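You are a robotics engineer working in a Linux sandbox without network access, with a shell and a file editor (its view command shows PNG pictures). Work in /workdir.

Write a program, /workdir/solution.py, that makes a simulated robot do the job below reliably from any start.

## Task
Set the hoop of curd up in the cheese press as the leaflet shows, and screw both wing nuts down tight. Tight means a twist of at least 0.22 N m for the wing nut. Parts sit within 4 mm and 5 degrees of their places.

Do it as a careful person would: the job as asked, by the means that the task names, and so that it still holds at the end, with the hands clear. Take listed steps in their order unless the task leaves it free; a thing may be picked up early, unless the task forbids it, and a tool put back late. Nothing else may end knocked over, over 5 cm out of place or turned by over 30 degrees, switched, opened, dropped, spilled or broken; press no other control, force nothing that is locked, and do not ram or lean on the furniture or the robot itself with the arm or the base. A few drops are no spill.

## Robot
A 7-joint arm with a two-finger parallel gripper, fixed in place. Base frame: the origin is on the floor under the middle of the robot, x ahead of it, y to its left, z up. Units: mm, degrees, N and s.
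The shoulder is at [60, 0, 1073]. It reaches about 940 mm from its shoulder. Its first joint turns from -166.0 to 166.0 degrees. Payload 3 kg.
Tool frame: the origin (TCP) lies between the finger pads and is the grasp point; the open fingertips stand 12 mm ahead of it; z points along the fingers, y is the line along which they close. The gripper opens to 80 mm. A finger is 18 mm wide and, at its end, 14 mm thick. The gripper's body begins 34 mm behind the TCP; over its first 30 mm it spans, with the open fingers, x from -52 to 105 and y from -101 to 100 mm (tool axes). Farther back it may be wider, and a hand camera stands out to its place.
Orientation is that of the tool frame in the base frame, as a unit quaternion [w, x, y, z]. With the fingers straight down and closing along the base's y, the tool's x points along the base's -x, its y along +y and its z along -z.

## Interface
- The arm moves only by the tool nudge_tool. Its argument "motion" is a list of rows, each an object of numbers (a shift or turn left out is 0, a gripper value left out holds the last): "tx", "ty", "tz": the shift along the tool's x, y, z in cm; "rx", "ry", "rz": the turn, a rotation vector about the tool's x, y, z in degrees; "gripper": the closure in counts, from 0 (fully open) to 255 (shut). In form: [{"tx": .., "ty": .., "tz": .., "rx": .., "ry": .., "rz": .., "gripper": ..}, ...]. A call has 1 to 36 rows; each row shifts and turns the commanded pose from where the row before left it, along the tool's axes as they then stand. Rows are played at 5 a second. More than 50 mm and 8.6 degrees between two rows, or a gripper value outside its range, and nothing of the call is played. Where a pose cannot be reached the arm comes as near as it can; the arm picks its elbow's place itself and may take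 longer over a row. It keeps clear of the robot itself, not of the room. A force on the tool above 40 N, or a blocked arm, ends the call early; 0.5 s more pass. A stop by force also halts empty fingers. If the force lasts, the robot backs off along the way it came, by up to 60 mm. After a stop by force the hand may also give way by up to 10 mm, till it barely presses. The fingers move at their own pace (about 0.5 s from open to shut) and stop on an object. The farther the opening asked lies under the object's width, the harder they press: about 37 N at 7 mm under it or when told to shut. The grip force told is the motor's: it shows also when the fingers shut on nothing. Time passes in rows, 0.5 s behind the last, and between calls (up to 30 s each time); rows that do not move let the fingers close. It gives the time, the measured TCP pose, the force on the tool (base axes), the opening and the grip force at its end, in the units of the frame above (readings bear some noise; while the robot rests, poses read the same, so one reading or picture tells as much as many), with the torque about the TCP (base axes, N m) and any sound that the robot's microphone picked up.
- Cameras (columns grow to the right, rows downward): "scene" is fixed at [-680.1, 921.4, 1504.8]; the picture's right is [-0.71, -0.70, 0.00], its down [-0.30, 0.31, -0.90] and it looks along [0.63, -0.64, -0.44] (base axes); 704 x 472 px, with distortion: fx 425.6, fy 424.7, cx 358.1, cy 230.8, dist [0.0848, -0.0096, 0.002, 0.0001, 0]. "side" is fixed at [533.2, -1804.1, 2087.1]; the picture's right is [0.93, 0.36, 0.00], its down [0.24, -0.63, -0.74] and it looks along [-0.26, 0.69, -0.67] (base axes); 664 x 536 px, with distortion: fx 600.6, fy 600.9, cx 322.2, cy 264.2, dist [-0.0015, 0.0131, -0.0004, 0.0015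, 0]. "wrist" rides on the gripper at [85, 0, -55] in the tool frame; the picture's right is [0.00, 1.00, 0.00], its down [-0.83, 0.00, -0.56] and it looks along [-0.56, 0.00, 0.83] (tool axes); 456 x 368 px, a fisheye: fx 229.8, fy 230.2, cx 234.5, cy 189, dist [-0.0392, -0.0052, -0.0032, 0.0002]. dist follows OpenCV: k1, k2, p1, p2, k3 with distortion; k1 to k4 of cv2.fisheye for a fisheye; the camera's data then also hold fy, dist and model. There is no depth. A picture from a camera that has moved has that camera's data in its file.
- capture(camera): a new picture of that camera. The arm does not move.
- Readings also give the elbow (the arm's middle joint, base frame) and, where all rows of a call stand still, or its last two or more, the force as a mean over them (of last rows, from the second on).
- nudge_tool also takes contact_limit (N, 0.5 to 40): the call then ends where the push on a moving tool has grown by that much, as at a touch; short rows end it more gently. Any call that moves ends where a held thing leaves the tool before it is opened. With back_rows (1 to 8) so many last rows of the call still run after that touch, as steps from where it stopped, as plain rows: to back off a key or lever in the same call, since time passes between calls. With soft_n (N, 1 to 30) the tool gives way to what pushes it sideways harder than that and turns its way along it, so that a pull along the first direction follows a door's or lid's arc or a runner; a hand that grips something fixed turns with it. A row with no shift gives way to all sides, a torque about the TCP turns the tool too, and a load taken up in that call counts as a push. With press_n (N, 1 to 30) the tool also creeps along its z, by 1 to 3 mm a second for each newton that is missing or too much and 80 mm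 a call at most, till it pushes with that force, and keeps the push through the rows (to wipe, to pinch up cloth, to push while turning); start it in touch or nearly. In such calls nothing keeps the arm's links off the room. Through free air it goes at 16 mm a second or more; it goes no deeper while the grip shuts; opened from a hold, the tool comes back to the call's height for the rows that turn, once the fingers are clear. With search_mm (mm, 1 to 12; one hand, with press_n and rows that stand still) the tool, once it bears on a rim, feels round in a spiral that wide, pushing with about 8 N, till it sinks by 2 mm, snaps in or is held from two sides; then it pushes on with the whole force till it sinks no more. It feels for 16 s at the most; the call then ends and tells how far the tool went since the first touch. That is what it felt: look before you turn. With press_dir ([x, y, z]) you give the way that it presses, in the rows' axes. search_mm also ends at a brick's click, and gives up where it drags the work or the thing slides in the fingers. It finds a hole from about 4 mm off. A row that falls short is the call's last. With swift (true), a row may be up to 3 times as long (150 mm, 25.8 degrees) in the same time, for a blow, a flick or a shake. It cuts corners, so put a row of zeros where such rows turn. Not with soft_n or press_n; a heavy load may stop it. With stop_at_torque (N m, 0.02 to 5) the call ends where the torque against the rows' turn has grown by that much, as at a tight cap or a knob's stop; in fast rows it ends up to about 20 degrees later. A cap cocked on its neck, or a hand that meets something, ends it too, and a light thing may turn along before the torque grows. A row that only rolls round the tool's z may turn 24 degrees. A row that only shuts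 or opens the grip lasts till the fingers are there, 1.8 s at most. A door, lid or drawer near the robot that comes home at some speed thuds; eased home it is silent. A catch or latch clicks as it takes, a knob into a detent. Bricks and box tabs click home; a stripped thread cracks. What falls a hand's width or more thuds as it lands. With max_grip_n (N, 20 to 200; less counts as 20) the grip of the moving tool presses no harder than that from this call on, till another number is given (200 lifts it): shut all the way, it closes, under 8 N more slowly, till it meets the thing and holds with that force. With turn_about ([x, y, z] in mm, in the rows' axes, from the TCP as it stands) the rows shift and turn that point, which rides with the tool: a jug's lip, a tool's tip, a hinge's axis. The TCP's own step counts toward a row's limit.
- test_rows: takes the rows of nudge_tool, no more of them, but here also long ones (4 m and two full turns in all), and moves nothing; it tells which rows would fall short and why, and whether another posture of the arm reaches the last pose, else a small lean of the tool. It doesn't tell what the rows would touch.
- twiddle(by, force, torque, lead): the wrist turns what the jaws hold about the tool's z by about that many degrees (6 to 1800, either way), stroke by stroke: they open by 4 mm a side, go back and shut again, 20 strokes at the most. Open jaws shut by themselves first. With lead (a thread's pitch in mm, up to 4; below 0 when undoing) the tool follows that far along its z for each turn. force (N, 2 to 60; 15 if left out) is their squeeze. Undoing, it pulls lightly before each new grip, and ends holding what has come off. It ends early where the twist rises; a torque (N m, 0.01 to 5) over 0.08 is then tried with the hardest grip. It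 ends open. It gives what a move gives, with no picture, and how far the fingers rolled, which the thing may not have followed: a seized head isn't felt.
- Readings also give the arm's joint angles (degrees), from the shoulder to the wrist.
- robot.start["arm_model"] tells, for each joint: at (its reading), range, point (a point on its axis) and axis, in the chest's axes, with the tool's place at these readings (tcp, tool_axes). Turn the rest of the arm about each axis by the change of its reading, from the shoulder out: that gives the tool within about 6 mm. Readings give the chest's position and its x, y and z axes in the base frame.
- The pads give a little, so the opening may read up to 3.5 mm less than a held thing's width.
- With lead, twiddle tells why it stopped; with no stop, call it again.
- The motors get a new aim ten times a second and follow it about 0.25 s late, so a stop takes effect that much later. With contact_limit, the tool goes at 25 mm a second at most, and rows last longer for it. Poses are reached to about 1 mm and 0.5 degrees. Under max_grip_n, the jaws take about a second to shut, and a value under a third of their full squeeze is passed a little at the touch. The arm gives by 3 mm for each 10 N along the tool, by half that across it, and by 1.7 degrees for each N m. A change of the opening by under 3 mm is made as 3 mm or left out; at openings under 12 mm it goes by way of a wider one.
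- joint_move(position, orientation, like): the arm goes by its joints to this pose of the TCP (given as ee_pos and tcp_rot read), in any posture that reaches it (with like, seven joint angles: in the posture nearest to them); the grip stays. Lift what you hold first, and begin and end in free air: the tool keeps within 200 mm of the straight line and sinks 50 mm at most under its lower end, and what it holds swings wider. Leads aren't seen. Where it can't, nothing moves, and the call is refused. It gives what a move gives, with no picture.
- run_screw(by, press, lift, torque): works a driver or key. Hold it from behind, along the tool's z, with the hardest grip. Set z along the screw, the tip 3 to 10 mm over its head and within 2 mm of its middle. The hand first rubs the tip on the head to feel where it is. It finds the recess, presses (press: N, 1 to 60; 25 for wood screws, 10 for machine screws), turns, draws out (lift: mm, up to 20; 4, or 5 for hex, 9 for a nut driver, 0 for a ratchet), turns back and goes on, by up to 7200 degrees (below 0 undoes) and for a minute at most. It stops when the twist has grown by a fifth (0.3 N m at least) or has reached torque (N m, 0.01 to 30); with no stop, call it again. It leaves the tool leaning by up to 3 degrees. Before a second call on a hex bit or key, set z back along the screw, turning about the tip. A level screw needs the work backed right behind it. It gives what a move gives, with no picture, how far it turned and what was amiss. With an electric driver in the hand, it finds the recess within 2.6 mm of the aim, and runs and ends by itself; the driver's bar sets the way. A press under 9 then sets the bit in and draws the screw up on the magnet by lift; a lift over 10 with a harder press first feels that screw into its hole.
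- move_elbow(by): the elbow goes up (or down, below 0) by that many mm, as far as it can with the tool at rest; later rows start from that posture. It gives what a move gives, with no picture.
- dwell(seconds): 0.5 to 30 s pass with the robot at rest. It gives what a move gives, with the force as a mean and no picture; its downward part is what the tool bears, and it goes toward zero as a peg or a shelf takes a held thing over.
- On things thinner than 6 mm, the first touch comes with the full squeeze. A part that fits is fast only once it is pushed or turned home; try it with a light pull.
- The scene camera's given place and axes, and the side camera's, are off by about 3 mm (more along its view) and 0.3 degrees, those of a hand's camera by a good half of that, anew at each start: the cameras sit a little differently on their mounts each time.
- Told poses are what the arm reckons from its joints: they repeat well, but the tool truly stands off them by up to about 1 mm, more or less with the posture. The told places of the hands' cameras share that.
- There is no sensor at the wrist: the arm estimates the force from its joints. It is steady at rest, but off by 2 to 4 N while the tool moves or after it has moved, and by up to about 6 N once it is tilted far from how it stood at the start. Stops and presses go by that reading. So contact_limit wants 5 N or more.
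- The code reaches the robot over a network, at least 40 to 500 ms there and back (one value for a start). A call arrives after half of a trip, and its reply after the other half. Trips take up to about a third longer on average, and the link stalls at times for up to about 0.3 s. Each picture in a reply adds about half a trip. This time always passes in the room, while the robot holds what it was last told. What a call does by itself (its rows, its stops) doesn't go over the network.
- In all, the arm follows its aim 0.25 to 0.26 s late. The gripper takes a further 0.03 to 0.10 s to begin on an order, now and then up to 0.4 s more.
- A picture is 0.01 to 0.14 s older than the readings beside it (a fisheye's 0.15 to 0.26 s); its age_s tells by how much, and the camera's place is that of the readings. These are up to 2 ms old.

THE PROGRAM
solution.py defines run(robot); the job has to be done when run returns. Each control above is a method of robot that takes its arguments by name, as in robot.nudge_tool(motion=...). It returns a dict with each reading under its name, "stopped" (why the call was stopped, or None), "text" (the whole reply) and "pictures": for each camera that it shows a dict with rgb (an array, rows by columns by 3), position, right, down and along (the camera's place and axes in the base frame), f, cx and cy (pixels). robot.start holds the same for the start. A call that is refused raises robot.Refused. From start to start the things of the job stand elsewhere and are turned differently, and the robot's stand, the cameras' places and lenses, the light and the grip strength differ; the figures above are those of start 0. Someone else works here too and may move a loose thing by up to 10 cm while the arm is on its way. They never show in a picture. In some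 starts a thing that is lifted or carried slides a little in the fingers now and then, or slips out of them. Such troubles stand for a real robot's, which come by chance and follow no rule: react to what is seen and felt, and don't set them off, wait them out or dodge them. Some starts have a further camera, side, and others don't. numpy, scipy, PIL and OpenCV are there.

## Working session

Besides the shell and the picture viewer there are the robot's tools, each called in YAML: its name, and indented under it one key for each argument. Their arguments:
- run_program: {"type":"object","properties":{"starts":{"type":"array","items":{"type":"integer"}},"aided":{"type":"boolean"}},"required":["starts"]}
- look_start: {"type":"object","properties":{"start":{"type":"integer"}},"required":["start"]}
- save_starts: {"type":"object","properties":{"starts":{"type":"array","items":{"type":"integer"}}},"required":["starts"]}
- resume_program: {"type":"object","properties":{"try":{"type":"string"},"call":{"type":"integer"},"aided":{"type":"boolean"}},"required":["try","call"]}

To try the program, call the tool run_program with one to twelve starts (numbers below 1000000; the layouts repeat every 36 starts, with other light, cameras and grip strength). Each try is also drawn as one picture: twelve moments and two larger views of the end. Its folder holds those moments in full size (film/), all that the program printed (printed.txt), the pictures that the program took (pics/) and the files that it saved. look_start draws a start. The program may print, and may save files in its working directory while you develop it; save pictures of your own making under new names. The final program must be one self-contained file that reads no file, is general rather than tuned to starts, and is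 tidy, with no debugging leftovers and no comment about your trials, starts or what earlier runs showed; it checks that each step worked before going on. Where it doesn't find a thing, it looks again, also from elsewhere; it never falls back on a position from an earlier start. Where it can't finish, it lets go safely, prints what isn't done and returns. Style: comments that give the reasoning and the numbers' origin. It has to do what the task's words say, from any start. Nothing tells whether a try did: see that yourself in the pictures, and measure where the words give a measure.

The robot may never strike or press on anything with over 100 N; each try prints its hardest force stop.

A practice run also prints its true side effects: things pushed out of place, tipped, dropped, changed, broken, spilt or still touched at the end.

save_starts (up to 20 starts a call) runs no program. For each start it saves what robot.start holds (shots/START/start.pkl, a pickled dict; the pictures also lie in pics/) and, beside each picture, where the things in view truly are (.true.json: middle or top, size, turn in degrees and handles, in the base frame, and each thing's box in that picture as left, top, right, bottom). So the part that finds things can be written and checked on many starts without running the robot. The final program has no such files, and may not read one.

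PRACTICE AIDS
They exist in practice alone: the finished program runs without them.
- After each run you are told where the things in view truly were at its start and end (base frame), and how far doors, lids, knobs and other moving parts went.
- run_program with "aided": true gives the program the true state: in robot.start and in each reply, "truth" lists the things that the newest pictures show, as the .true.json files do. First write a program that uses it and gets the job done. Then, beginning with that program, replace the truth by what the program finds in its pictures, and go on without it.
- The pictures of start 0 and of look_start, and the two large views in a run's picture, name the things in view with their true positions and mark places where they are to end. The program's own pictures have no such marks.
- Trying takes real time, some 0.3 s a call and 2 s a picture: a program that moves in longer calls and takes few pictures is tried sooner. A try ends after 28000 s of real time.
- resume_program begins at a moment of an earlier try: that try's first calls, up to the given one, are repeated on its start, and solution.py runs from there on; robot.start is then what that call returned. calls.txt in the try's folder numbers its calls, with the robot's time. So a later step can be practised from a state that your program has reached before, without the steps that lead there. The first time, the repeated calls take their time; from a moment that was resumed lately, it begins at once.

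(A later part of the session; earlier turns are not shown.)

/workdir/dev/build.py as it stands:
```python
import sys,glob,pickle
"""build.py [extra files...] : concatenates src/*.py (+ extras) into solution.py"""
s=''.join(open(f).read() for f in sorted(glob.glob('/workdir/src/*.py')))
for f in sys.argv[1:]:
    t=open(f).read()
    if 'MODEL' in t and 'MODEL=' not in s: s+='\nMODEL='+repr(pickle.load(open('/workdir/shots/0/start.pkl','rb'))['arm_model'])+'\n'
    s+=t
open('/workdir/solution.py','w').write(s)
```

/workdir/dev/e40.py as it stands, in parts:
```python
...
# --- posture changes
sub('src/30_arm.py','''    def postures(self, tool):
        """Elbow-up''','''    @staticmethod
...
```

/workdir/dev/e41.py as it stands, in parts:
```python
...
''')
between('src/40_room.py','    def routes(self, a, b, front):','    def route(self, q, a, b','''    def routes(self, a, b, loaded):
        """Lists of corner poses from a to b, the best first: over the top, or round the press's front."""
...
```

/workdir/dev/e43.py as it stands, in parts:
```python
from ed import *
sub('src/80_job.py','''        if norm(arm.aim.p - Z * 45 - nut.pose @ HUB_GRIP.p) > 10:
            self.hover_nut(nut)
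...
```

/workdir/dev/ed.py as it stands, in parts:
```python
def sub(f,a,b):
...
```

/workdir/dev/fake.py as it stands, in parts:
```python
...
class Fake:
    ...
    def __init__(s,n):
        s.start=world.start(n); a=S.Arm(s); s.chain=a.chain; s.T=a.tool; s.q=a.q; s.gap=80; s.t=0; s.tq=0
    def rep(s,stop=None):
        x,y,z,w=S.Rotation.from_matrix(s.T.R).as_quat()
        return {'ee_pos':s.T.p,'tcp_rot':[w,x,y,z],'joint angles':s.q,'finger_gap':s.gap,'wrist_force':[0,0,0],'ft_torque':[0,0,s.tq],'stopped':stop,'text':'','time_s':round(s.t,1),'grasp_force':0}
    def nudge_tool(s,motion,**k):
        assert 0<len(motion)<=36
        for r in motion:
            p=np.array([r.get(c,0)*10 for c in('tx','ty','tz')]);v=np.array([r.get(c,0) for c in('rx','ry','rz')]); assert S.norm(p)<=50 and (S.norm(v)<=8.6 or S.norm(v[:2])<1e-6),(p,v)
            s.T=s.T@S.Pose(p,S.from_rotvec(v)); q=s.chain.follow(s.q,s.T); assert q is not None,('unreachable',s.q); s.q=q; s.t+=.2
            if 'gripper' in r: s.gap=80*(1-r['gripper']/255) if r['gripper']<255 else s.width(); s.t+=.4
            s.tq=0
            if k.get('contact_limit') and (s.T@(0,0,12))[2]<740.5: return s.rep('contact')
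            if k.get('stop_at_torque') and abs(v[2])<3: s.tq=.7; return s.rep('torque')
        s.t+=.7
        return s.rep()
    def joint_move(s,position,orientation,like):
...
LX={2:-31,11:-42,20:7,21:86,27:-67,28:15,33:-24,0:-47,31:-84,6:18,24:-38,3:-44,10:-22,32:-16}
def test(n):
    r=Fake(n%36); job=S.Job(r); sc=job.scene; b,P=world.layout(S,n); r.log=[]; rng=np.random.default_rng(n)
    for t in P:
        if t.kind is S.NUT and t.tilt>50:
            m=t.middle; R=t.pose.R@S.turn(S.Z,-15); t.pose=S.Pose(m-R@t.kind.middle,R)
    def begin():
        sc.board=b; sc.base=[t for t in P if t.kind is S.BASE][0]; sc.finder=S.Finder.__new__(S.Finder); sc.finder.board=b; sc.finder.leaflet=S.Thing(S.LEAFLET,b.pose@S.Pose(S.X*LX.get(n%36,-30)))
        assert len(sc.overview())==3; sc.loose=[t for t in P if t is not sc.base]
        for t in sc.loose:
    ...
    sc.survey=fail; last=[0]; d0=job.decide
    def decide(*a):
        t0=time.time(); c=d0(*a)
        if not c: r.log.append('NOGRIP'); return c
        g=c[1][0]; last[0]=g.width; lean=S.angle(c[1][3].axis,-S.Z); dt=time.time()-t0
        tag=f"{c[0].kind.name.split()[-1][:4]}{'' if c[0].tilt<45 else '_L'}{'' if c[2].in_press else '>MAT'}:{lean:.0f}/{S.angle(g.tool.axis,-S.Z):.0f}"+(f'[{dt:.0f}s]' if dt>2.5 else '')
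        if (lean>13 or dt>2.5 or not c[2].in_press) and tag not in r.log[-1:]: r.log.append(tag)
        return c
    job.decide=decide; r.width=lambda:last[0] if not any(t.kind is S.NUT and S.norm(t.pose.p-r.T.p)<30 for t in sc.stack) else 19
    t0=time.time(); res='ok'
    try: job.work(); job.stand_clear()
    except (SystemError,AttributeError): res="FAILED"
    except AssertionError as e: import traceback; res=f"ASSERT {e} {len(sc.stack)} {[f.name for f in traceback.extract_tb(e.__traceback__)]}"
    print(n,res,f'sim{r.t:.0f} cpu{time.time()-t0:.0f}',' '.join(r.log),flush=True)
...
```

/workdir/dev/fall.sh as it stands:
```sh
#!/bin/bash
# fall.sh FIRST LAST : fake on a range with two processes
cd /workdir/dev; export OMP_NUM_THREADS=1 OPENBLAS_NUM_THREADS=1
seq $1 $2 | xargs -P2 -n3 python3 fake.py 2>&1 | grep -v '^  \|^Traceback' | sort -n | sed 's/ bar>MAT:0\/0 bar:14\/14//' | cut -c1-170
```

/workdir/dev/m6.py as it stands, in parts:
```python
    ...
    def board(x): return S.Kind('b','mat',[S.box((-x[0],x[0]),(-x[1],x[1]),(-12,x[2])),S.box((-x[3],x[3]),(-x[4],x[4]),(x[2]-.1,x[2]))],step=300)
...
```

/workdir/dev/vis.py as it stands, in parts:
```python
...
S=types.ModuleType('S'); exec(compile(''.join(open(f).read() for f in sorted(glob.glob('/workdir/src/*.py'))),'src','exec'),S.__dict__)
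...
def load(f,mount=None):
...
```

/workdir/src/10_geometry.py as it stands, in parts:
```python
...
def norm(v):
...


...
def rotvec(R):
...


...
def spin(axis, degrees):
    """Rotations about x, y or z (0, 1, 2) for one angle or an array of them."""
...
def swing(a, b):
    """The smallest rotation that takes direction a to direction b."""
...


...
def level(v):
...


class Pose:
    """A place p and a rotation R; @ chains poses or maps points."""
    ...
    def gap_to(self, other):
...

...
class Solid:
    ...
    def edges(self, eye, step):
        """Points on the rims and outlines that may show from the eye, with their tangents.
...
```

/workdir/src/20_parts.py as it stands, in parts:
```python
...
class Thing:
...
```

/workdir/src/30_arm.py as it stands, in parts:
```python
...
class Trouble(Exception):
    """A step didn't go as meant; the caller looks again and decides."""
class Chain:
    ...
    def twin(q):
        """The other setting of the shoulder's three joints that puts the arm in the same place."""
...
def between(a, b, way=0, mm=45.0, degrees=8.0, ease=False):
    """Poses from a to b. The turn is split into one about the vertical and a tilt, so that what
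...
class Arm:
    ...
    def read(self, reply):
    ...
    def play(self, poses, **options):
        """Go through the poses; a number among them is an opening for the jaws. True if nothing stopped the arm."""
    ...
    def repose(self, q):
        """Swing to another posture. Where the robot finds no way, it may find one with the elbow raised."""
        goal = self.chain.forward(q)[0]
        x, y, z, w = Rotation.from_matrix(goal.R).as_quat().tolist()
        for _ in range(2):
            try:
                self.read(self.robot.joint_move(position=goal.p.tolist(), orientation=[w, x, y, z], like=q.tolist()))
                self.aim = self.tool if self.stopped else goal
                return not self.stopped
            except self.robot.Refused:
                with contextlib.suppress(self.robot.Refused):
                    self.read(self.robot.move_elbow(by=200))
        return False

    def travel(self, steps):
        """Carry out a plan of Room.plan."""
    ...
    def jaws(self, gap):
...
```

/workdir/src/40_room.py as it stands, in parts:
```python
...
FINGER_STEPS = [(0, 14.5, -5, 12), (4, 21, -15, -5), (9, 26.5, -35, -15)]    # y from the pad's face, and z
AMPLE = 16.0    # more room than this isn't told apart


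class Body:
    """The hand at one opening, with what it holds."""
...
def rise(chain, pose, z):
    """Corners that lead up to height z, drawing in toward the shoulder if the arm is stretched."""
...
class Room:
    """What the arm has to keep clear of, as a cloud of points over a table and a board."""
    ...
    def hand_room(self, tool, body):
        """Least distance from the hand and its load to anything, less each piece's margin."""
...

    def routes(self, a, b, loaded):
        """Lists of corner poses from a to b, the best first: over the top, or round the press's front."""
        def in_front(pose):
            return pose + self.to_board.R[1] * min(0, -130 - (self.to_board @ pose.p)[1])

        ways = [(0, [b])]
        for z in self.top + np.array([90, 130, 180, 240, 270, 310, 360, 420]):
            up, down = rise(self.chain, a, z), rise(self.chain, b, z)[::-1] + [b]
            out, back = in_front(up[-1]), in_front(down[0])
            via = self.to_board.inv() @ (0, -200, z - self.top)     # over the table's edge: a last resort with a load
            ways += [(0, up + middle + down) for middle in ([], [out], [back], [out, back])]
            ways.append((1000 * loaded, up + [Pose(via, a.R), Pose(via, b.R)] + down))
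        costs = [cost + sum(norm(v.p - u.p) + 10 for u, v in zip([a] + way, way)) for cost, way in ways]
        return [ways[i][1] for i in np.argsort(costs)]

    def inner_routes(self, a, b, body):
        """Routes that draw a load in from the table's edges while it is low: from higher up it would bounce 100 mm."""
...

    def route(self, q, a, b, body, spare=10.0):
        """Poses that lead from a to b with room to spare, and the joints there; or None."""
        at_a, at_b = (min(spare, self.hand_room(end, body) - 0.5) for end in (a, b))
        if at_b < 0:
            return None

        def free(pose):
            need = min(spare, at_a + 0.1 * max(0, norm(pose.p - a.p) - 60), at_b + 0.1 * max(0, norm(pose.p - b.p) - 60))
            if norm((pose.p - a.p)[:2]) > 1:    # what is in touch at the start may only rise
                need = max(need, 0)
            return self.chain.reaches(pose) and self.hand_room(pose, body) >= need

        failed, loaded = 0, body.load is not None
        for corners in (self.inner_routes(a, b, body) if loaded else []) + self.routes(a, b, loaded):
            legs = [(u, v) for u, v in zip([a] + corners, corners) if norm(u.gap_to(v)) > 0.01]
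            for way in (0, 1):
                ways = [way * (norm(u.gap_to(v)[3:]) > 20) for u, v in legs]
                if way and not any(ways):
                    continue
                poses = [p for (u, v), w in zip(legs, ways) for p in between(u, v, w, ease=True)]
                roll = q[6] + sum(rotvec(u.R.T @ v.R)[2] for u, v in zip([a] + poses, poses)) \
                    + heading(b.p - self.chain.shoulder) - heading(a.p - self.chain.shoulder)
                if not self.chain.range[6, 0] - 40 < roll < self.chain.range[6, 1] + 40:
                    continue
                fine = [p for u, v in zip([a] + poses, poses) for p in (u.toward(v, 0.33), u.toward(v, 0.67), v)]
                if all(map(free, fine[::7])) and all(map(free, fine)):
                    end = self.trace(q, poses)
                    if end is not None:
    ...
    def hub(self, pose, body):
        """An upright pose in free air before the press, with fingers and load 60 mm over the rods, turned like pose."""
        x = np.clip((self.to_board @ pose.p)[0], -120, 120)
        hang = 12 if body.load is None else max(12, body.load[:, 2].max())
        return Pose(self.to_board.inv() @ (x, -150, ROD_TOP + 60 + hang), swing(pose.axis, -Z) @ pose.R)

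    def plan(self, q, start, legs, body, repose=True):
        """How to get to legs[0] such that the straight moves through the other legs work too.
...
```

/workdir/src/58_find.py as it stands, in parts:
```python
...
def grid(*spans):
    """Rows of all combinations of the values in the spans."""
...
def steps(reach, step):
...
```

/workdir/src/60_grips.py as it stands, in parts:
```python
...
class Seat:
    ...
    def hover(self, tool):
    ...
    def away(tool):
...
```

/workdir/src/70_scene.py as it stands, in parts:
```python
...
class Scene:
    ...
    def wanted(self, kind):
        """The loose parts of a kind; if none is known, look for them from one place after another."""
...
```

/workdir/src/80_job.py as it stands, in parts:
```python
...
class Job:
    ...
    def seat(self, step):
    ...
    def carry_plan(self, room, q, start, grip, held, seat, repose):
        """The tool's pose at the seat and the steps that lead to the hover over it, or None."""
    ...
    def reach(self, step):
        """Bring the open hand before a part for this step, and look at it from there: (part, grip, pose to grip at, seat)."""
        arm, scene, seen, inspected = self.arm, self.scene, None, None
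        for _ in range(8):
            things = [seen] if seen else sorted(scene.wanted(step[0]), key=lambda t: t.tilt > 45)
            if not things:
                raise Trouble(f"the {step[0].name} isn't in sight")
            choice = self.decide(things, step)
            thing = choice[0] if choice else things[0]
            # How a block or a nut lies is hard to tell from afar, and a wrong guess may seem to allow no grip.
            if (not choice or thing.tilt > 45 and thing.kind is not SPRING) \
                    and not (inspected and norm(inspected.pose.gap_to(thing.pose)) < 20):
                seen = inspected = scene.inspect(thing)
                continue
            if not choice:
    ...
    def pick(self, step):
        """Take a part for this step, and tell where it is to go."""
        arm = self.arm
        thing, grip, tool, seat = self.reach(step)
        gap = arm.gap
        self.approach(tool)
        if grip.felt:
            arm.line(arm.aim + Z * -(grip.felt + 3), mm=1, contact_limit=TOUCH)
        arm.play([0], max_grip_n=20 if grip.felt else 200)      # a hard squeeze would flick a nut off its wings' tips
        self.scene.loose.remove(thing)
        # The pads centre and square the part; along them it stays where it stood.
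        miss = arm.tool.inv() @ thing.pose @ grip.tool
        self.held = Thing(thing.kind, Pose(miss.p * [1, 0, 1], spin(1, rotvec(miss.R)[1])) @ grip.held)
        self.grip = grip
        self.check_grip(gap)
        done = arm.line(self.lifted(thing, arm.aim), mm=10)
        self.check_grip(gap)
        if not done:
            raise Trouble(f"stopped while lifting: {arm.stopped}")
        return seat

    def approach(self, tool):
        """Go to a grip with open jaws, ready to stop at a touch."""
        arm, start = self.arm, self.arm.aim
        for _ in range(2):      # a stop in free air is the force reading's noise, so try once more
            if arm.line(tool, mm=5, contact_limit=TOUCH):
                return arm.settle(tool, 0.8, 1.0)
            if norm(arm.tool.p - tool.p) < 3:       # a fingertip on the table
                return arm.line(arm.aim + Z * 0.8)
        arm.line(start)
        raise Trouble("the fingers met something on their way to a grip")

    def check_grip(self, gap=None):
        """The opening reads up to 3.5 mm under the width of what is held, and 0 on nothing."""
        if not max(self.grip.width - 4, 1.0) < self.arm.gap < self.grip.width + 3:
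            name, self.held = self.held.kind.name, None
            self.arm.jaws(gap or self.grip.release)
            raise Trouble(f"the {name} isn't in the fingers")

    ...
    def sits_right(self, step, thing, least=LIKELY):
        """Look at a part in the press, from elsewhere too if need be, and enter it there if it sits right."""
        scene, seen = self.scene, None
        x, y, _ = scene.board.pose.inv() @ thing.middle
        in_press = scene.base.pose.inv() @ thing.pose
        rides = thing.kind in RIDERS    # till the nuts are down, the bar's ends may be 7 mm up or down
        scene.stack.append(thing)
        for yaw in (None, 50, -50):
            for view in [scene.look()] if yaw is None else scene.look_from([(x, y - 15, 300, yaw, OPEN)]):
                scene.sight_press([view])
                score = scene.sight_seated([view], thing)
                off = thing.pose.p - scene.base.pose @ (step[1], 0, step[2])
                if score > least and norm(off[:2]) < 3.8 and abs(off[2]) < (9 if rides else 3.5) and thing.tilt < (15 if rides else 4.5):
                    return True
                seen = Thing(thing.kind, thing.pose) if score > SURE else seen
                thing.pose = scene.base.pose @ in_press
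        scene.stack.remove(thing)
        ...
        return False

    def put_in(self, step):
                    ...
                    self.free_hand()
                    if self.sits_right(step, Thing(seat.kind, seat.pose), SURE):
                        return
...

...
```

```bash
cd /workdir && cp -r src src_bak_034 && cat dev/ed.py && cat > /tmp/e1.py <<'EOF'
import sys; sys.path.insert(0,'/workdir/dev')
from ed import sub, between
# --- room
between('src/40_room.py','    def routes(self','    def route(self','''    def in_front(self, pose, y):
        """The pose drawn toward the board's front, as far as y."""
        return pose + self.to_board.R[1] * min(0, y - (self.to_board @ pose.p)[1])

    def ways(self, a, b, loaded):
        """Lists of corner poses from a to b, the best first: over the top, or round the press's front."""
        found = [(0, [b])]
        for z in self.top + np.array([90, 130, 180, 240, 270, 310, 360, 420]):
            up, down = rise(self.chain, a, z), rise(self.chain, b, z)[::-1] + [b]
            found.append((0, up + down))
            for y in LANES[not loaded:]:
                out, back = self.in_front(up[-1], y), self.in_front(down[0], y)
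                found += [(0, up + middle + down) for middle in ([out], [back], [out, back])]
            via = self.to_board.inv() @ (0, -200, z - self.top)     # over the table's edge: a last resort with a load
            found.append((1000 * loaded, up + [Pose(via, a.R), Pose(via, b.R)] + down))
        costs = [cost + sum(norm(v.p - u.p) + 10 for u, v in zip([a] + way, way)) for cost, way in found]
        return [found[i][1] for i in np.argsort(costs)]

    def low_route(self, q, a, b, body, height):
        """As route, but with the load at a height over the board all the way. It ends over b."""
        z_a, z_b = (pose.p[2] + self.top + height - (pose @ body.load)[:, 2].min() for pose in (a, b))
        up, b = rise(self.chain, a, z_a), b + Z * (z_b - b.p[2])
        ways = [up + [b]] + [up + [self.in_front(up[-1], y), self.in_front(Pose(b.p, R), y), b]
                             for y in LANES for R in (b.R, a.R)]
        return self.route(q, a, b, body, ways)

''')
sub('src/40_room.py','def route(self, q, a, b, body, spare=10.0):','def route(self, q, a, b, body, ways=None):')
sub('src/40_room.py','min(spare, self.hand_room(end','min(SPARE, self.hand_room(end')
sub('src/40_room.py','need = min(spare, at_a','need = min(SPARE, at_a')
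sub('src/40_room.py','for corners in (self.inner_routes(a, b, body) if loaded else []) + self.routes(a, b, loaded):','for corners in ways or self.ways(a, b, loaded):')
sub('src/40_room.py','''            for way in (0, 1):
                ways = [way * (norm(u.gap_to(v)[3:]) > 20) for u, v in legs]
                if way and not any(ways):
                    continue
                poses = [p for (u, v), w in zip(legs, ways) for p in between(u, v, w, ease=True)]''','''            for long_way in (0, 1):
                turns = [long_way * (norm(u.gap_to(v)[3:]) > 20) for u, v in legs]
                if long_way and not any(turns):
                    continue
                poses = [p for (u, v), w in zip(legs, turns) for p in between(u, v, w, 30 if loaded else 45, ease=True)]''')
sub('src/40_room.py',"AMPLE = 16.0    # more room than this isn't told apart\n","""AMPLE = 16.0    # more room than this isn't told apart
SPARE = 10.0    # the room that is kept on the way
LANES = (-70, -130)     # the board's y at which the hand passes before the press, turned along it or across
""")
sub('src/40_room.py','''        hang = 12 if body.load is None else max(12, body.load[:, 2].max())
        return Pose(self.to_board.inv() @ (x, -150, ROD_TOP + 60 + hang), swing(pose.axis, -Z) @ pose.R)''','''        y, hang = (-150, 12) if body.load is None else (LANES[0], max(12, body.load[:, 2].max()))
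        return Pose(self.to_board.inv() @ (x, y, ROD_TOP + 60 + hang), swing(pose.axis, -Z) @ pose.R)''')
# --- job
between('src/80_job.py','        arm.play([0], max_grip_n=20 if','    def approach(','''        # Shut at full force, a finger that meets the part first may ram it into the mat. A lying nut is only
        # ever held softly: a hard squeeze would flick it off its wings' tips.
        shut = all(arm.play([0], max_grip_n=newtons) for newtons in ((20,) if grip.felt else (20, 200)))
        if not shut:
            arm.jaws(gap)
            raise Trouble(f"stopped while gripping: {arm.stopped}")
        self.scene.loose.remove(thing)
        # The pads centre and square the part; along them it stays where it stood.
        miss = arm.tool.inv() @ thing.pose @ grip.tool
        self.held = Thing(thing.kind, Pose(miss.p * [1, 0, 1], spin(1, rotvec(miss.R)[1])) @ grip.held)
        self.grip = grip
        self.check_grip(gap)
        lifted = self.lifted(thing, arm.aim)
        try:
            arm.travel([self.low_way(lifted, seat) or between(arm.aim, lifted, mm=10, ease=True)])
        finally:
            self.check_grip(gap)
        return seat

    def low_way(self, lifted, seat):
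        """Poses that carry the part just gripped low over the mat, to its seat there or to a spot by the press; or None.

        What slips out high up bounces about as far as it fell, so the hand should rise only far from the table's edges."""
        arm, scene, held, room = self.arm, self.scene, self.held, self.scene.room()
        choice = held.kind not in (PAN, CUP, HOOP) and self.carry_plan(room, arm.q, lifted, self.grip, held, seat, False)
        if not choice:
            return None
        tool, body, middle = choice[0], Body(self.grip.width, held), held.pose @ held.kind.middle
        goal, spots = tool @ middle, [tool @ middle]
        if seat.in_press:
            places = grid(steps(240, 40), [-80, -40, 0, 40], [0])
            spots, to_edge = scene.board.pose @ places, np.minimum(400 - np.abs(places[:, 0]), 200 + places[:, 1])
            spots = spots[np.argsort([norm(level(spot - goal)) + 0.2 * norm(spot - arm.aim @ middle)
                                      + 1.5 * max(0, goal[2] + seat.depth - spot[2] - edge) for spot, edge in zip(spots, to_edge)])]
        # 45 mm clear every small part, also one that hasn't been found yet.
        heights = (15, 45, 75)[len(scene.stack + scene.loose) + 1 < len(STEPS):]
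        routes = (room.low_route(arm.q, arm.aim, Pose(spot - R @ middle, R), body, height)
                  for spot in spots[:20] for R in (tool.R, arm.aim.R) for height in heights)
        for poses, q in itertools.islice(filter(None, routes), 4):
            if room.plan(q, poses[-1], [seat.hover(tool), tool, seat.away(tool)], body, False):
                return poses
        return None

''')
sub('src/80_job.py','''        if not max(self.grip.width - 4, 1.0) < self.arm.gap < self.grip.width + 3:''','''        if not max(self.grip.width - 4, 1.0) < self.arm.gap < self.grip.width + 3 or self.arm.reply["grasp_force"] < 8:''')
sub('src/30_arm.py','''        for _ in range(2):
            try:
                self.read(self.robot.joint_move(position=goal.p.tolist(), orientation=[w, x, y, z], like=q.tolist()))''','''        for _ in range(2):
            try:
                self.read(self.robot.joint_move(position=goal.p.tolist(), orientation=[w, x, y, z], like=q.tolist()))''')
EOF
python3 /tmp/e1.py; grep -n "joint_move\|efus" runs/034_start175/log.txt | head; grep -n -i "refus" runs/034_start175/*.txt | head; grep -h "relocate" runs/03[14]_*/log.txt | awk '{ if ($0 ~ /None/) print; else { for(i=1;i<=NF;i++) if ($i=="moved" && $(i+1)>15) print } }' | cut -c1-120
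```

```text
def sub(f,a,b):
    f='/workdir/'+f; s=open(f).read(); assert s.count(a)==1,(f,a,s.count(a)); open(f,'w').write(s.replace(a,b))
def between(f,a,b,new):
    """replace from the start of marker a up to (not including) marker b"""
    f='/workdir/'+f; s=open(f).read(); assert s.count(a)==1,(a,s.count(a)); i=s.index(a); j=s.index(b,i+1); open(f,'w').write(s[:i]+new+s[j:])
[  85  135.8] relocate follower tilt0.0 at[856.3 214.4 759.5] moved 63.5 
[ 474  818.9] relocate None cpu5.8
[ 498  869.1] relocate None cpu6.2
[ 522  919.6] relocate None cpu5.8
[ 538  956.5] relocate None cpu5.9
[ 552  991.2] relocate None 
[ 575 1031.8] relocate None cpu5.7
[ 595 1079.2] relocate None cpu5.0
[ 619 1127.0] relocate None cpu7.1
[ 644 1182.1] relocate None cpu6.3
[ 670 1236.8] relocate None cpu5.7
[ 694 1287.1] relocate None cpu5.6
[ 718 1344.7] relocate None cpu6.1
[ 744 1403.9] relocate None cpu6.0
[ 782 1500.2] relocate None cpu5.8
[ 798 1536.8] relocate wing nut tilt138.4 at[770.  410.6 748. ] moved 26.4 cpu3.0
[ 422  772.9] relocate wing nut tilt0.0 at[765.9 285.7 751.5] moved 125.2 cpu4.9
[ 447  827.6] relocate None cpu5.4
[ 471  883.0] relocate None cpu6.5
[ 495  932.8] relocate None cpu5.9
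[ 521  995.1] relocate None cpu5.3
[ 547 1052.3] relocate None cpu4.8
[ 587 1153.0] relocate None cpu6.3
[ 621 1236.8] relocate None cpu5.9
[ 655 1320.2] relocate None cpu3.1
[ 680 1372.3] relocate None cpu5.7
[ 726 1491.4] relocate None cpu6.5
[ 752 1549.9] relocate None cpu6.1
[ 780 1615.4] relocate None cpu4.8
[ 806 1668.0] relocate None cpu4.4
[ 832 1726.6] relocate None cpu5.7
[ 876 1836.8] relocate None cpu5.8
[ 920 1947.3] relocate None cpu6.4
[ 962 2040.7] relocate None cpu5.6
[  16   30.9] relocate drip pan tilt0.0 at[426.4 492.3 759.8] moved 96.1 
[ 414  751.9] relocate None cpu5.7
[ 438  806.3] relocate None cpu6.0
[ 462  859.7] relocate None cpu6.8
[ 488  918.3] relocate None cpu2.6
[ 516  977.0] relocate None cpu1.9
[ 542 1031.8] relocate None cpu6.2
[ 566 1087.4] relocate None cpu5.9
[ 610 1199.7] relocate None cpu6.9
[ 652 1294.0] relocate None cpu2.5
[ 678 1348.0] relocate None cpu6.2
[ 706 1413.4] relocate None cpu5.9
[ 738 1486.8] relocate None cpu4.4
[ 782 1597.8] relocate None cpu6.0
[ 808 1653.7] relocate None cpu2.4
[ 838 1722.6] relocate None cpu5.5
[ 872 1804.6] relocate None cpu4.1
[ 928 1938.5] relocate None cpu6.7
[ 962 2033.4] relocate None 
[1002 2130.6] relocate None cpu6.2
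[1040 2228.5] relocate None cpu6.3
[1064 2281.3] relocate None cpu6.4
[1184 2573.9] relocate None cpu6.0
[1224 2682.4] relocate None cpu6.9
[ 187  286.0] relocate cross bar tilt0.4 at[550.  229.1 747.4] moved 18.3 
```

```bash
cd /workdir && cat > /tmp/e2.py <<'EOF'
import sys; sys.path.insert(0,'/workdir/dev')
from ed import sub, between
sub('src/30_arm.py','''        """Swing to another posture. Where the robot finds no way, it may find one with the elbow raised."""''','''        """Swing to another posture. Where the robot finds no way, it may find one with the elbow raised, or to the twin."""''')
sub('src/30_arm.py','''        for _ in range(2):
            try:
                self.read(self.robot.joint_move(position=goal.p.tolist(), orientation=[w, x, y, z], like=q.tolist()))''','''        for like in (q, q, self.chain.twin(q)):
            try:
                self.read(self.robot.joint_move(position=goal.p.tolist(), orientation=[w, x, y, z], like=like.tolist()))''')
sub('src/80_job.py','''        """Look at a part in the press, from elsewhere too if need be, and enter it there if it sits right."""
        scene, seen = self.scene, None''','''        """Look at a part in the press, and enter it there if it sits right. A narrow score wants a look from elsewhere too."""
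        scene, seen, evidence = self.scene, None, 0.0''')
sub('src/80_job.py','''                if score > least and norm(off[:2]) < 3.8 and abs(off[2]) < (9 if rides else 3.5) and thing.tilt < (15 if rides else 4.5):
                    return True
''','''                if norm(off[:2]) < 3.8 and abs(off[2]) < (9 if rides else 3.5) and thing.tilt < (15 if rides else 4.5):
                    evidence += max(0, score - least)
                if evidence > 0.06:
                    return True
''')
sub('src/80_job.py','Thing(seat.kind, seat.pose), SURE)','Thing(seat.kind, seat.pose), SURE - 0.1)')
sub('src/80_job.py','''            things = [seen] if seen else sorted(scene.wanted(step[0]), key=lambda t: t.tilt > 45)
''','''            things = [seen] if seen else sorted(scene.wanted(step[0]),
                                                key=lambda t: (t.tilt > 45, norm(t.middle - self.seat(step).pose.p)))
''')
sub('dev/fake.py',"'grasp_force':0}","'grasp_force':s.gf}")
sub('dev/fake.py',"s.t=0; s.tq=0","s.t=0; s.tq=0; s.gf=0")
sub('dev/fake.py',"else s.width(); s.t+=.4","else s.width(); s.t+=.4; s.gf=37*(r['gripper']==255)")
sub('dev/fake.py',"    job.decide=decide;","""    lw=job.low_way
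    def low_way(lifted,seat):
        t0=time.time(); p=lw(lifted,seat); dt=time.time()-t0
        if job.held.kind not in(S.PAN,S.CUP,S.HOOP):
            nm=job.held.kind.name.split()[-1][:4]
            if V:
                e=p and b.pose.inv()@(p[-1]@job.held.pose@job.held.kind.middle)
                print('   low',nm,seat.in_press,np.round(b.pose.inv()@(job.arm.aim@job.held.pose@job.held.kind.middle)),'->',p and np.round(e),p and len(p),p and min(round((b.pose.inv()@x.p)[1]) for x in p),f'{dt:.1f}s')
            if not p: r.log.append('nolow:'+nm)
            if dt>4: r.log.append(f'low[{dt:.0f}s]')
        return p
    job.low_way=low_way
    job.decide=decide;""")
sub('dev/fake.py',"def test(n):","import os; V=os.environ.get('V')\ndef test(n):")
EOF
python3 /tmp/e2.py; python3 dev/build.py; cd dev; export OMP_NUM_THREADS=1; V=1 python3 fake.py 0 11 27
```

```text
   low foll True [275.  85.  20.] -> [ 40. -40.  95.] 26 -130 0.3s
   low bloc True [323.  -3.  18.] -> [120. -40.  63.] 11 -40 0.4s
   low bar False [  40. -100.    9.] -> [-200.  -65.   24.] 15 -130 0.1s
   low bar True [-200.  -65.    9.] -> [-160.   -0.   54.] 7 -65 0.3s
   low spri True [114. 130.  15.] -> None None None 0.3s
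   low spri True [247. -43.  15.] -> None None None 0.3s
   low coll True [150. -35.  16.] -> [160.   0.  49.] 6 -35 0.2s
   low coll True [205. -35.  16.] -> None None None 0.2s
   low nut True [362. 127.  -0.] -> [160.   0.  57.] 27 -70 0.8s
   low nut True [362. -75.  -0.] -> None None None 3.3s
0 ok sim553 cpu20 bar>MAT:0/0 bar:14/14 spri:20/20 nolow:spri nolow:spri nolow:coll nolow:nut
   low foll True [374.  38.   8.] -> [ 40. -40.  95.] 28 -130 0.3s
   low bloc True [ 258. -101.   18.] -> [ -0. -40.  93.] 17 -101 0.3s
   low bar False [  41. -100.    9.] -> [-200.  -65.   24.] 16 -130 0.1s
   low bar True [-200.  -65.    9.] -> [-160.   -0.   84.] 8 -65 0.3s
   low spri True [153. 132.  15.] -> [120.  40.  90.] 9 38 0.5s
   low spri True [363. 117.   3.] -> [-160.   40.   60.] 39 -130 0.3s
   low coll True [150. -35.  16.] -> [160.  40.  79.] 8 -35 0.2s
   low coll True [205. -35.  16.] -> [-160.   -0.   49.] 28 -130 0.3s
   low nut False [210.  86.  12.] -> [-200.  -65.   57.] 24 -86 0.2s
   low nut True [-200.  -65.   12.] -> [160.  40.  87.] 27 -70 1.1s
   low nut False [356. -82.  -2.] -> [ 240. -100.   29.] 36 -100 0.2s
   low nut True [ 240. -100.   12.] -> [-160.   40.   87.] 27 -130 1.7s
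11 ok sim643 cpu29 bar>MAT:0/0 bar:14/14 spri:40/40[13s] spri:30/30 nut>MAT:10/10 JM nut_L>MAT:10/80 INSP3 nut_L>MAT:10/80
   low foll True [276.  85.  20.] -> [ 40. -40.  95.] 27 -130 0.3s
   low bloc True [314. -28.  18.] -> [120. -40.  63.] 11 -40 0.4s
   low bar False [  41. -100.    9.] -> [-200.  -65.   24.] 16 -130 0.2s
   low bar True [-200.  -65.    9.] -> [-160.   -0.   54.] 7 -65 0.3s
   low spri True [ 345. -106.    3.] -> [160.  40.  60.] 12 -106 0.4s
   low spri True [274. 174.  -3.] -> [-80. -40.  53.] 26 -70 3.3s
   low coll True [150. -35.  16.] -> [160.  40.  79.] 8 -35 0.3s
   low coll True [205. -35.  16.] -> [-160.    0.   49.] 28 -130 0.3s
   low nut True [ 201. -100.   12.] -> [160.  40.  87.] 10 -100 0.2s
   low nut False [352. 126.   0.] -> [-200.  -65.   27.] 33 -130 0.2s
   low nut True [-200.  -65.   12.] -> [-200.   40.   27.] 15 -130 0.3s
27 ok sim603 cpu15 bar>MAT:0/0 bar:14/14 spri_L:40/130 nut>MAT:22/22
```

```bash
cd /workdir && cat > /tmp/e3.py <<'EOF'
import sys; sys.path.insert(0,'/workdir/dev')
from ed import sub, between
between('src/80_job.py','        tool, body, middle = choice[0]','    def approach(','''        tool, body, middle = choice[0], Body(self.grip.width, held), held.pose @ held.kind.middle
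        goal = tool @ middle
        spots = [(0, goal)]
        if seat.in_press:
            spots = [(norm(level(spot - goal)) + 0.2 * norm(spot - arm.aim @ middle)
                      + 1.5 * max(0, goal[2] + seat.depth - spot[2] - scene.finder.inside(spot)), spot)
                     for spot in scene.board.pose @ grid(steps(240, 40), [-80, -40, 0, 40], [0])]
        # 45 mm clear every small part, also one that hasn't been found yet.
        heights = (15, 45, 75)[len(scene.stack + scene.loose) + 1 < len(STEPS):]
        ends = [(cost + 1.5 * height + extra, Pose(spot - R @ middle, R), height)
                for cost, spot in spots for height in heights for extra, R in ((0, tool.R), (40, arm.aim.R))]
        routes = (room.low_route(arm.q, arm.aim, end, body, height) for _, end, height in sorted(ends, key=lambda e: e[0])[:120])
        for poses, q in itertools.islice(filter(None, routes), 4):
            if self.carry_plan(room, q, poses[-1], self.grip, held, seat, False):
                return poses
        return None

''')
between('src/58_find.py','    def on_table(','    def spots(','''    def inside(self, points):
        """How far the points are from the top's ends: 50 mm before the board and 70 mm beside it, and the leaflet."""
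        x, y, _ = np.moveaxis(self.board.pose.inv() @ points, -1, 0)
        before_leaflet = np.abs((self.leaflet.pose.inv() @ points)[..., 0]) < 215
        return np.min([400 - np.abs(x), 200 + y, np.where(before_leaflet, 179, 294) - y], 0)

    def on_table(self, points):
        return self.inside(points) > 4

''')
EOF
python3 /tmp/e3.py; python3 - <<'EOF'
import sys; sys.path.insert(0,'/workdir/dev')
from ed import sub, between
sub('src/58_find.py','''    def inside(self, points):
        """How far the points are from the top's ends: 50 mm before the board and 70 mm beside it, and the leaflet."""
        x, y, _ = np.moveaxis(self.board.pose.inv() @ points, -1, 0)
        before_leaflet = np.abs((self.leaflet.pose.inv() @ points)[..., 0]) < 215
        return np.min([400 - np.abs(x), 200 + y, np.where(before_leaflet, 179, 294) - y], 0)

    def on_table(self, points):
        return self.inside(points) > 4
''','''    def inside(self, points):
        """How far the points are from the top's edges, which are 50 mm before the board and 70 mm beside it."""
        x, y, _ = np.moveaxis(self.board.pose.inv() @ points, -1, 0)
        return np.minimum(400 - np.abs(x), 200 + y)

    def on_table(self, points):
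        """Whether the points are over the top, whose back the leaflet closes off."""
        before_leaflet = np.abs((self.leaflet.pose.inv() @ points)[..., 0]) < 215
        return (self.inside(points) > 4) & ((self.board.pose.inv() @ points)[..., 1] < np.where(before_leaflet, 175, 290))
''')
EOF
python3 dev/build.py; cd dev; export OMP_NUM_THREADS=1; V=1 python3 fake.py 0 11 27 2
```

```text
   low foll True [275.  85.  20.] -> [120. -40.  65.] 11 -40 0.3s
   low bloc True [323.  -3.  18.] -> [120. -40.  63.] 11 -40 0.4s
   low bar False [  40. -100.    9.] -> [-200.  -65.   24.] 15 -130 0.1s
   low bar True [-200.  -65.    9.] -> [-120.  -40.   24.] 5 -65 0.3s
   low spri True [114. 130.  15.] -> None None None 0.2s
   low spri True [247. -43.  15.] -> [ 80. -40.  30.] 10 -70 0.4s
   low coll True [150. -35.  16.] -> [160.   0.  49.] 6 -35 0.3s
   low coll True [205. -35.  16.] -> None None None 0.3s
   low nut True [362. 127.  -0.] -> [160.   0.  57.] 27 -70 1.0s
   low nut True [362. -75.  -0.] -> None None None 12.2s
0 ok sim551 cpu28 bar>MAT:0/0 bar:14/14 spri:20/20 nolow:spri nolow:coll nolow:nut low[12s]
   low foll True [374.  38.   8.] -> [ 40. -40.  95.] 28 -130 0.5s
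   low bloc True [ 258. -101.   18.] -> [ -0. -40.  93.] 17 -101 0.3s
   low bar False [  41. -100.    9.] -> [-200.  -65.   24.] 16 -130 0.1s
   low bar True [-200.  -65.    9.] -> [-160.  -40.   24.] 4 -65 0.4s
   low spri True [153. 132.  15.] -> [160.  40.  30.] 6 38 0.5s
   low spri True [363. 117.   3.] -> [-160.   40.   60.] 39 -130 0.4s
   low coll True [150. -35.  16.] -> [160.  40.  79.] 8 -35 2.9s
   low coll True [205. -35.  16.] -> [-160.   -0.   49.] 28 -130 0.4s
   low nut False [210.  86.  12.] -> [-200.  -65.   57.] 24 -86 0.2s
   low nut True [-200.  -65.   12.] -> [160.  40.  87.] 27 -70 3.3s
   low nut False [356. -82.  -2.] -> [ 240. -100.   29.] 36 -100 0.2s
   low nut True [ 240. -100.   12.] -> [-120.  -40.   27.] 21 -130 8.2s
11 ok sim641 cpu40 bar>MAT:0/0 bar:14/14 spri:40/40[12s] spri:30/30 nut>MAT:10/10 JM nut_L>MAT:10/80 INSP3 nut_L>MAT:10/80 low[8s]
   low foll True [276.  85.  20.] -> [120. -40.  65.] 11 -40 0.4s
   low bloc True [314. -28.  18.] -> [120. -40.  63.] 11 -40 0.4s
   low bar False [  41. -100.    9.] -> [-200.  -65.   24.] 16 -130 0.2s
   low bar True [-200.  -65.    9.] -> [-160.   -0.   54.] 7 -65 0.3s
   low spri True [ 345. -106.    3.] -> [160.  40.  60.] 12 -106 0.4s
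   low spri True [274. 174.  -3.] -> [-120.    0.   53.] 30 -70 2.5s
   low coll True [150. -35.  16.] -> [160.  40.  79.] 13 -70 2.8s
   low coll True [205. -35.  16.] -> [-200.   40.   49.] 30 -130 0.5s
   low nut True [ 201. -100.   12.] -> [160.  40.  87.] 10 -100 0.3s
   low nut False [352. 126.   0.] -> [-200.  -65.   27.] 33 -130 0.2s
   low nut True [-200.  -65.   12.] -> [-200.   40.   27.] 10 -70 0.3s
27 ok sim605 cpu19 bar>MAT:0/0 bar:14/14 spri_L:40/130 JM nut>MAT:22/22
   low foll False [369. 108.  14.] -> [-200.  -65.   95.] 37 -70 0.6s
   low foll True [-200.  -65.   20.] -> [-200.   40.   35.] 6 -65 10.0s
   low bloc True [280. -11.  18.] -> [160.  40.  63.] 9 -11 0.3s
   low bar False [  40. -100.    9.] -> [-200.  -65.   24.] 15 -130 0.1s
   low bar True [-200.  -65.    9.] -> [-120.  -40.   24.] 5 -65 0.3s
   low spri True [205.  25.  15.] -> [160.  40.  60.] 6 25 0.2s
   low spri True [ -51. -180.   -3.] -> [-120.   40.   60.] 19 -175 3.0s
   low coll True [150. -35.  16.] -> [160.  40.  79.] 8 -35 7.3s
   low coll True [205. -35.  16.] -> [-200.    0.   49.] 29 -130 2.9s
   low nut True [269. -55.  12.] -> [160.  40.  87.] 10 -55 4.6s
   low nut False [347. -51.  -0.] -> [ 240. -100.   27.] 6 -119 0.0s
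   low nut True [ 240. -100.   12.] -> [-160.    0.   27.] 20 -100 1.9s
2 ok sim609 cpu50 foll>MAT:44/50 JM JM low[10s] bar>MAT:0/0 bar:14/14 JM spri_L:0/90[9s] low[7s] low[5s] nut>MAT:0/0
```

```bash
cd /workdir/dev && cat > /tmp/dbg.py <<'EOF'
import sys; sys.path.insert(0,'/workdir/dev'); args=sys.argv[1:]; sys.argv=['x']
exec(open('/workdir/dev/fake.py').read())
lr=S.Room.low_route; cp=S.Job.carry_plan; lw=S.Job.low_way; st={'on':0}
def lw2(s,*a):
    st['on']=1; st['l']=[]; r=lw(s,*a); st['on']=0
    if r is None and s.held.kind in S.RIDERS: print(s.held.kind.name,len(st['l']),st['l'][:12], s.arm.q.round())
    return r
def lr2(s,q,a,b,body,h):
    r=lr(s,q,a,b,body,h); st['l'].append(('lr',bool(r))); return r
def cp2(s,*a):
    r=cp(s,*a)
    if st['on']: st['l'].append(('cp',bool(r)))
    return r
S.Room.low_route=lr2; S.Job.carry_plan=cp2; S.Job.low_way=lw2
for n in args: test(int(n))
EOF
OMP_NUM_THREADS=1 python3 /tmp/dbg.py 0
```

```text
spring 121 [('cp', True), ('lr', False), ('lr', False), ('lr', False), ('lr', False), ('lr', False), ('lr', False), ('lr', False), ('lr', False), ('lr', False), ('lr', False), ('lr', False)] [ 49.  67. -12.  54.   5.  79. -19.]
collar 121 [('cp', True), ('lr', False), ('lr', False), ('lr', False), ('lr', False), ('lr', False), ('lr', False), ('lr', False), ('lr', False), ('lr', False), ('lr', False), ('lr', False)] [ 51.  35. -18. 122.  23.  26. -45.]
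wing nut 106 [('cp', True), ('lr', False), ('lr', False), ('lr', False), ('lr', False), ('lr', False), ('lr', False), ('lr', False), ('lr', False), ('lr', False), ('lr', False), ('lr', False)] [ 45.  43. -28. 115.  38.  31.  81.]
0 ok sim551 cpu27 bar>MAT:0/0 bar:14/14 spri:20/20 nolow:spri nolow:coll nolow:nut low[12s]
```

```bash
cd /workdir && python3 - <<'EOF'
import sys; sys.path.insert(0,'/workdir/dev')
from ed import sub, between
sub('src/80_job.py','key=lambda e: e[0])[:120])','key=lambda e: e[0]))')
sub('src/80_job.py','''        # 45 mm clear every small part, also one that hasn't been found yet.
        heights = (15, 45, 75)[len(scene.stack + scene.loose) + 1 < len(STEPS):]
''','''        # 32 mm clear the pegs, and 45 every small part, also one that hasn't been found yet.
        heights = (15, 32, 45, 75) if len(scene.stack + scene.loose) + 1 == len(STEPS) else (45, 75)
''')
EOF
python3 dev/build.py; time dev/fall.sh 0 35
```

```text
Still running in the background as job /tmp/bash_jobs.1000/ae66b7d9a1de (pid 14391).
```

```bash
cat /tmp/bash_jobs.1000/ae66b7d9a1de/stdout /tmp/bash_jobs.1000/ae66b7d9a1de/stderr
```

```text
0 ok sim556 cpu32 spri:20/20 nolow:spri nolow:nut low[12s]
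1 ok sim570 cpu30 foll:50/50 JM spri:20/20 low[5s] JM low[8s]
2 ok sim610 cpu64 foll>MAT:44/50 JM JM low[15s] JM spri_L:0/90[8s] nolow:coll low[12s] low[7s] nut>MAT:0/0
3 ok sim585 cpu32 spri:30/30 JM nut>MAT:10/10 nolow:nut low[10s]
4 ok sim572 cpu37 pan:12/12[8s] JM JM nolow:coll low[10s] JM nolow:nut low[5s] JM
5 ok sim551 cpu22 spri:14/14 low[7s]
6 ok sim581 cpu33 foll:30/40 nolow:foll JM bar>MAT:0/0 nolow:bar bar:14/14 JM low[5s] JM low[5s] JM low[9s]
7 ok sim551 cpu80 bar:14/14 spri:20/20[43s] JM low[5s] JM nolow:nut low[10s]
8 ok sim554 cpu42 cup:0/0[6s] spri:30/30[3s] low[5s] nolow:coll low[10s] low[5s]
9 ok sim576 cpu40 low[5s] spri_L:10/100[7s] low[8s] nut>MAT:20/20 low[6s]
10 ok sim561 cpu62 spri_L:30/120 JM nolow:spri low[22s] nolow:coll low[9s] low[7s] nolow:nut low[11s]
11 ok sim639 cpu57 spri:40/40[14s] spri:30/30 low[5s] low[5s] nut>MAT:10/10 JM low[8s] nut_L>MAT:10/80 INSP3 nut_L>MAT:10/80 nolow:nut low[11s]
12 ok sim554 cpu17 spri:20/20 JM
13 ok sim600 cpu37 cup:0/0[6s] foll:25/40 JM nolow:foll JM nolow:coll low[10s] low[5s] nut>MAT:10/10[3s] JM nolow:nut JM
14 ok sim570 cpu73 spri:30/30[34s] low[5s] low[8s] low[6s] low[8s] nut>MAT:0/0
15 ok sim552 cpu42 cup:0/0[6s] foll:17/20 low[6s] spri:30/30 spri:20/20 JM low[5s] nolow:coll low[10s]
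16 ok sim568 cpu54 spri_L:0/90[3s] nolow:spri low[18s] JM nolow:coll low[11s] low[4s]
17 ok sim570 cpu43 JM nolow:spri low[10s] nolow:coll low[10s] low[5s] low[5s] nut>MAT:20/20
18 ok sim571 cpu31 spri:30/30 low[5s] JM low[6s] nut>MAT:0/0
19 ok sim574 cpu45 cup:0/0[7s] spri:20/20 spri_L:0/90[5s] nolow:coll low[10s] low[5s] nolow:nut low[10s] nut>MAT:0/0
20 ok sim561 cpu20 spri:10/10[4s] JM nolow:spri JM
21 ok sim614 cpu36 low[7s] JM nolow:nut low[10s] nut_L>MAT:10/80 INSP3 nut_L>MAT:10/80 low[4s]
22 ok sim596 cpu27 spri_L:0/90[8s] JM JM nut>MAT:0/0
23 ok sim547 cpu53 low[6s] nolow:coll low[10s] low[5s] low[8s] nolow:nut low[12s]
24 ok sim598 cpu28 JM spri:20/20 JM nut_L>MAT:10/80 INSP3 nut_L>MAT:10/80 nolow:nut low[10s]
25 ok sim572 cpu47 cup:0/0[6s] JM low[5s] nolow:coll low[11s] low[7s] low[5s]
26 ok sim547 cpu38 cup:0/0[6s] foll:36/40 nolow:foll JM spri:20/20 nolow:coll low[11s] low[5s]
27 ok sim605 cpu24 spri_L:40/130 low[5s] JM nut>MAT:22/22
28 ok sim539 cpu17 JM bar:14/14
29 ok sim606 cpu64 foll>MAT:42/50 JM low[15s] bar>MAT:0/0 JM bar:14/14 spri:40/40[8s] spri:40/40 low[4s] nolow:coll low[10s] low[8s] low[4s]
30 ok sim574 cpu54 foll:40/40 nolow:foll JM spri_L:0/90[5s] nolow:coll low[10s] low[5s] low[8s] nut>MAT:20/20 nolow:nut low[11s]
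31 ok sim591 cpu46 foll:35/40 nolow:foll JM low[7s] nolow:coll low[11s] low[5s] nut>MAT:10/10 nolow:nut low[9s]
32 ok sim562 cpu31 spri_L:0/90[3s] low[5s] JM low[5s]
33 ok sim654 cpu47 bloc_L>MAT:33/120 INSP3 bloc_L>MAT:33/120 nolow:bloc bloc_L:50/40 INSP3 bloc_L:50/40 bar>MAT:0/0 JM bar:14/14 spri:30/30[5s] low[5s] JM nut>MAT:0/0[8s]
34 ok sim579 cpu51 foll:18/20 low[12s] nolow:spri low[13s] JM low[5s] JM
35 ok sim581 cpu30 foll:40/40 nolow:foll JM low[8s] nut>MAT:20/20 nolow:nut low[10s]

real	12m56.456s
user	24m33.025s
sys	0m2.978s
```

```bash
cd /workdir/dev && sed -i "s/print(s.held.kind.name,len(st\['l'\]),st\['l'\]\[:12\], s.arm.q.round())/print(s.held.kind.name,len(st['l']),[(i,x) for i,x in enumerate(st['l']) if x[1] or x[0]=='cp'], s.arm.q.round(), (s.scene.board.pose.inv()@s.arm.aim.p).round(), S.heading(s.scene.board.pose.R.T@s.arm.aim.R[:,0]), s.scene.room().hand_room(s.arm.aim,S.Body(s.grip.width,s.held)))/" /tmp/dbg.py && (OMP_NUM_THREADS=1 python3 /tmp/dbg.py 23 & OMP_NUM_THREADS=1 python3 /tmp/dbg.py 19; wait)
```

```text
collar 50 [(0, ('cp', True)), (22, ('lr', True)), (23, ('cp', False)), (31, ('lr', True)), (32, ('cp', False)), (42, ('lr', True)), (43, ('cp', False)), (48, ('lr', True)), (49, ('cp', False))] [ 42.  31.   5. 127.  -6.  22. -84.] [150. -35.  19.] -4.5009752783884726e-11 -1.9636530016415543
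wing nut 51 [(0, ('cp', True)), (14, ('lr', True)), (15, ('cp', False)), (24, ('lr', True)), (25, ('cp', False)), (34, ('lr', True)), (35, ('cp', False)), (49, ('lr', True)), (50, ('cp', False))] [  28.   45.   -0.  102.    0.   33. -140.] [354.  42.   2.] 32.99999999978696 0.00041539708990967483
19 ok sim574 cpu43 cup:0/0[7s] bar>MAT:0/0 bar:14/14 spri:20/20 spri_L:0/90[4s] nolow:coll low[9s] low[5s] nolow:nut low[9s] nut>MAT:0/0
collar 50 [(0, ('cp', True)), (22, ('lr', True)), (23, ('cp', False)), (31, ('lr', True)), (32, ('cp', False)), (42, ('lr', True)), (43, ('cp', False)), (48, ('lr', True)), (49, ('cp', False))] [ 33.  37.   9. 116. -11.  28. -86.] [150. -35.  19.] -4.5009752783884726e-11 -1.9634486872356156
wing nut 89 [(0, ('cp', True)), (40, ('lr', True)), (41, ('cp', False)), (58, ('lr', True)), (59, ('cp', False)), (74, ('lr', True)), (75, ('cp', False)), (87, ('lr', True)), (88, ('cp', False))] [ 37.  43. -14. 109.  19.  31.  51.] [360. -58.   2.] -177.00000000018306 0.0003713854941906902
23 ok sim547 cpu51 bar>MAT:0/0 bar:14/14 low[6s] nolow:coll low[9s] low[5s] low[7s] nolow:nut low[11s]
```

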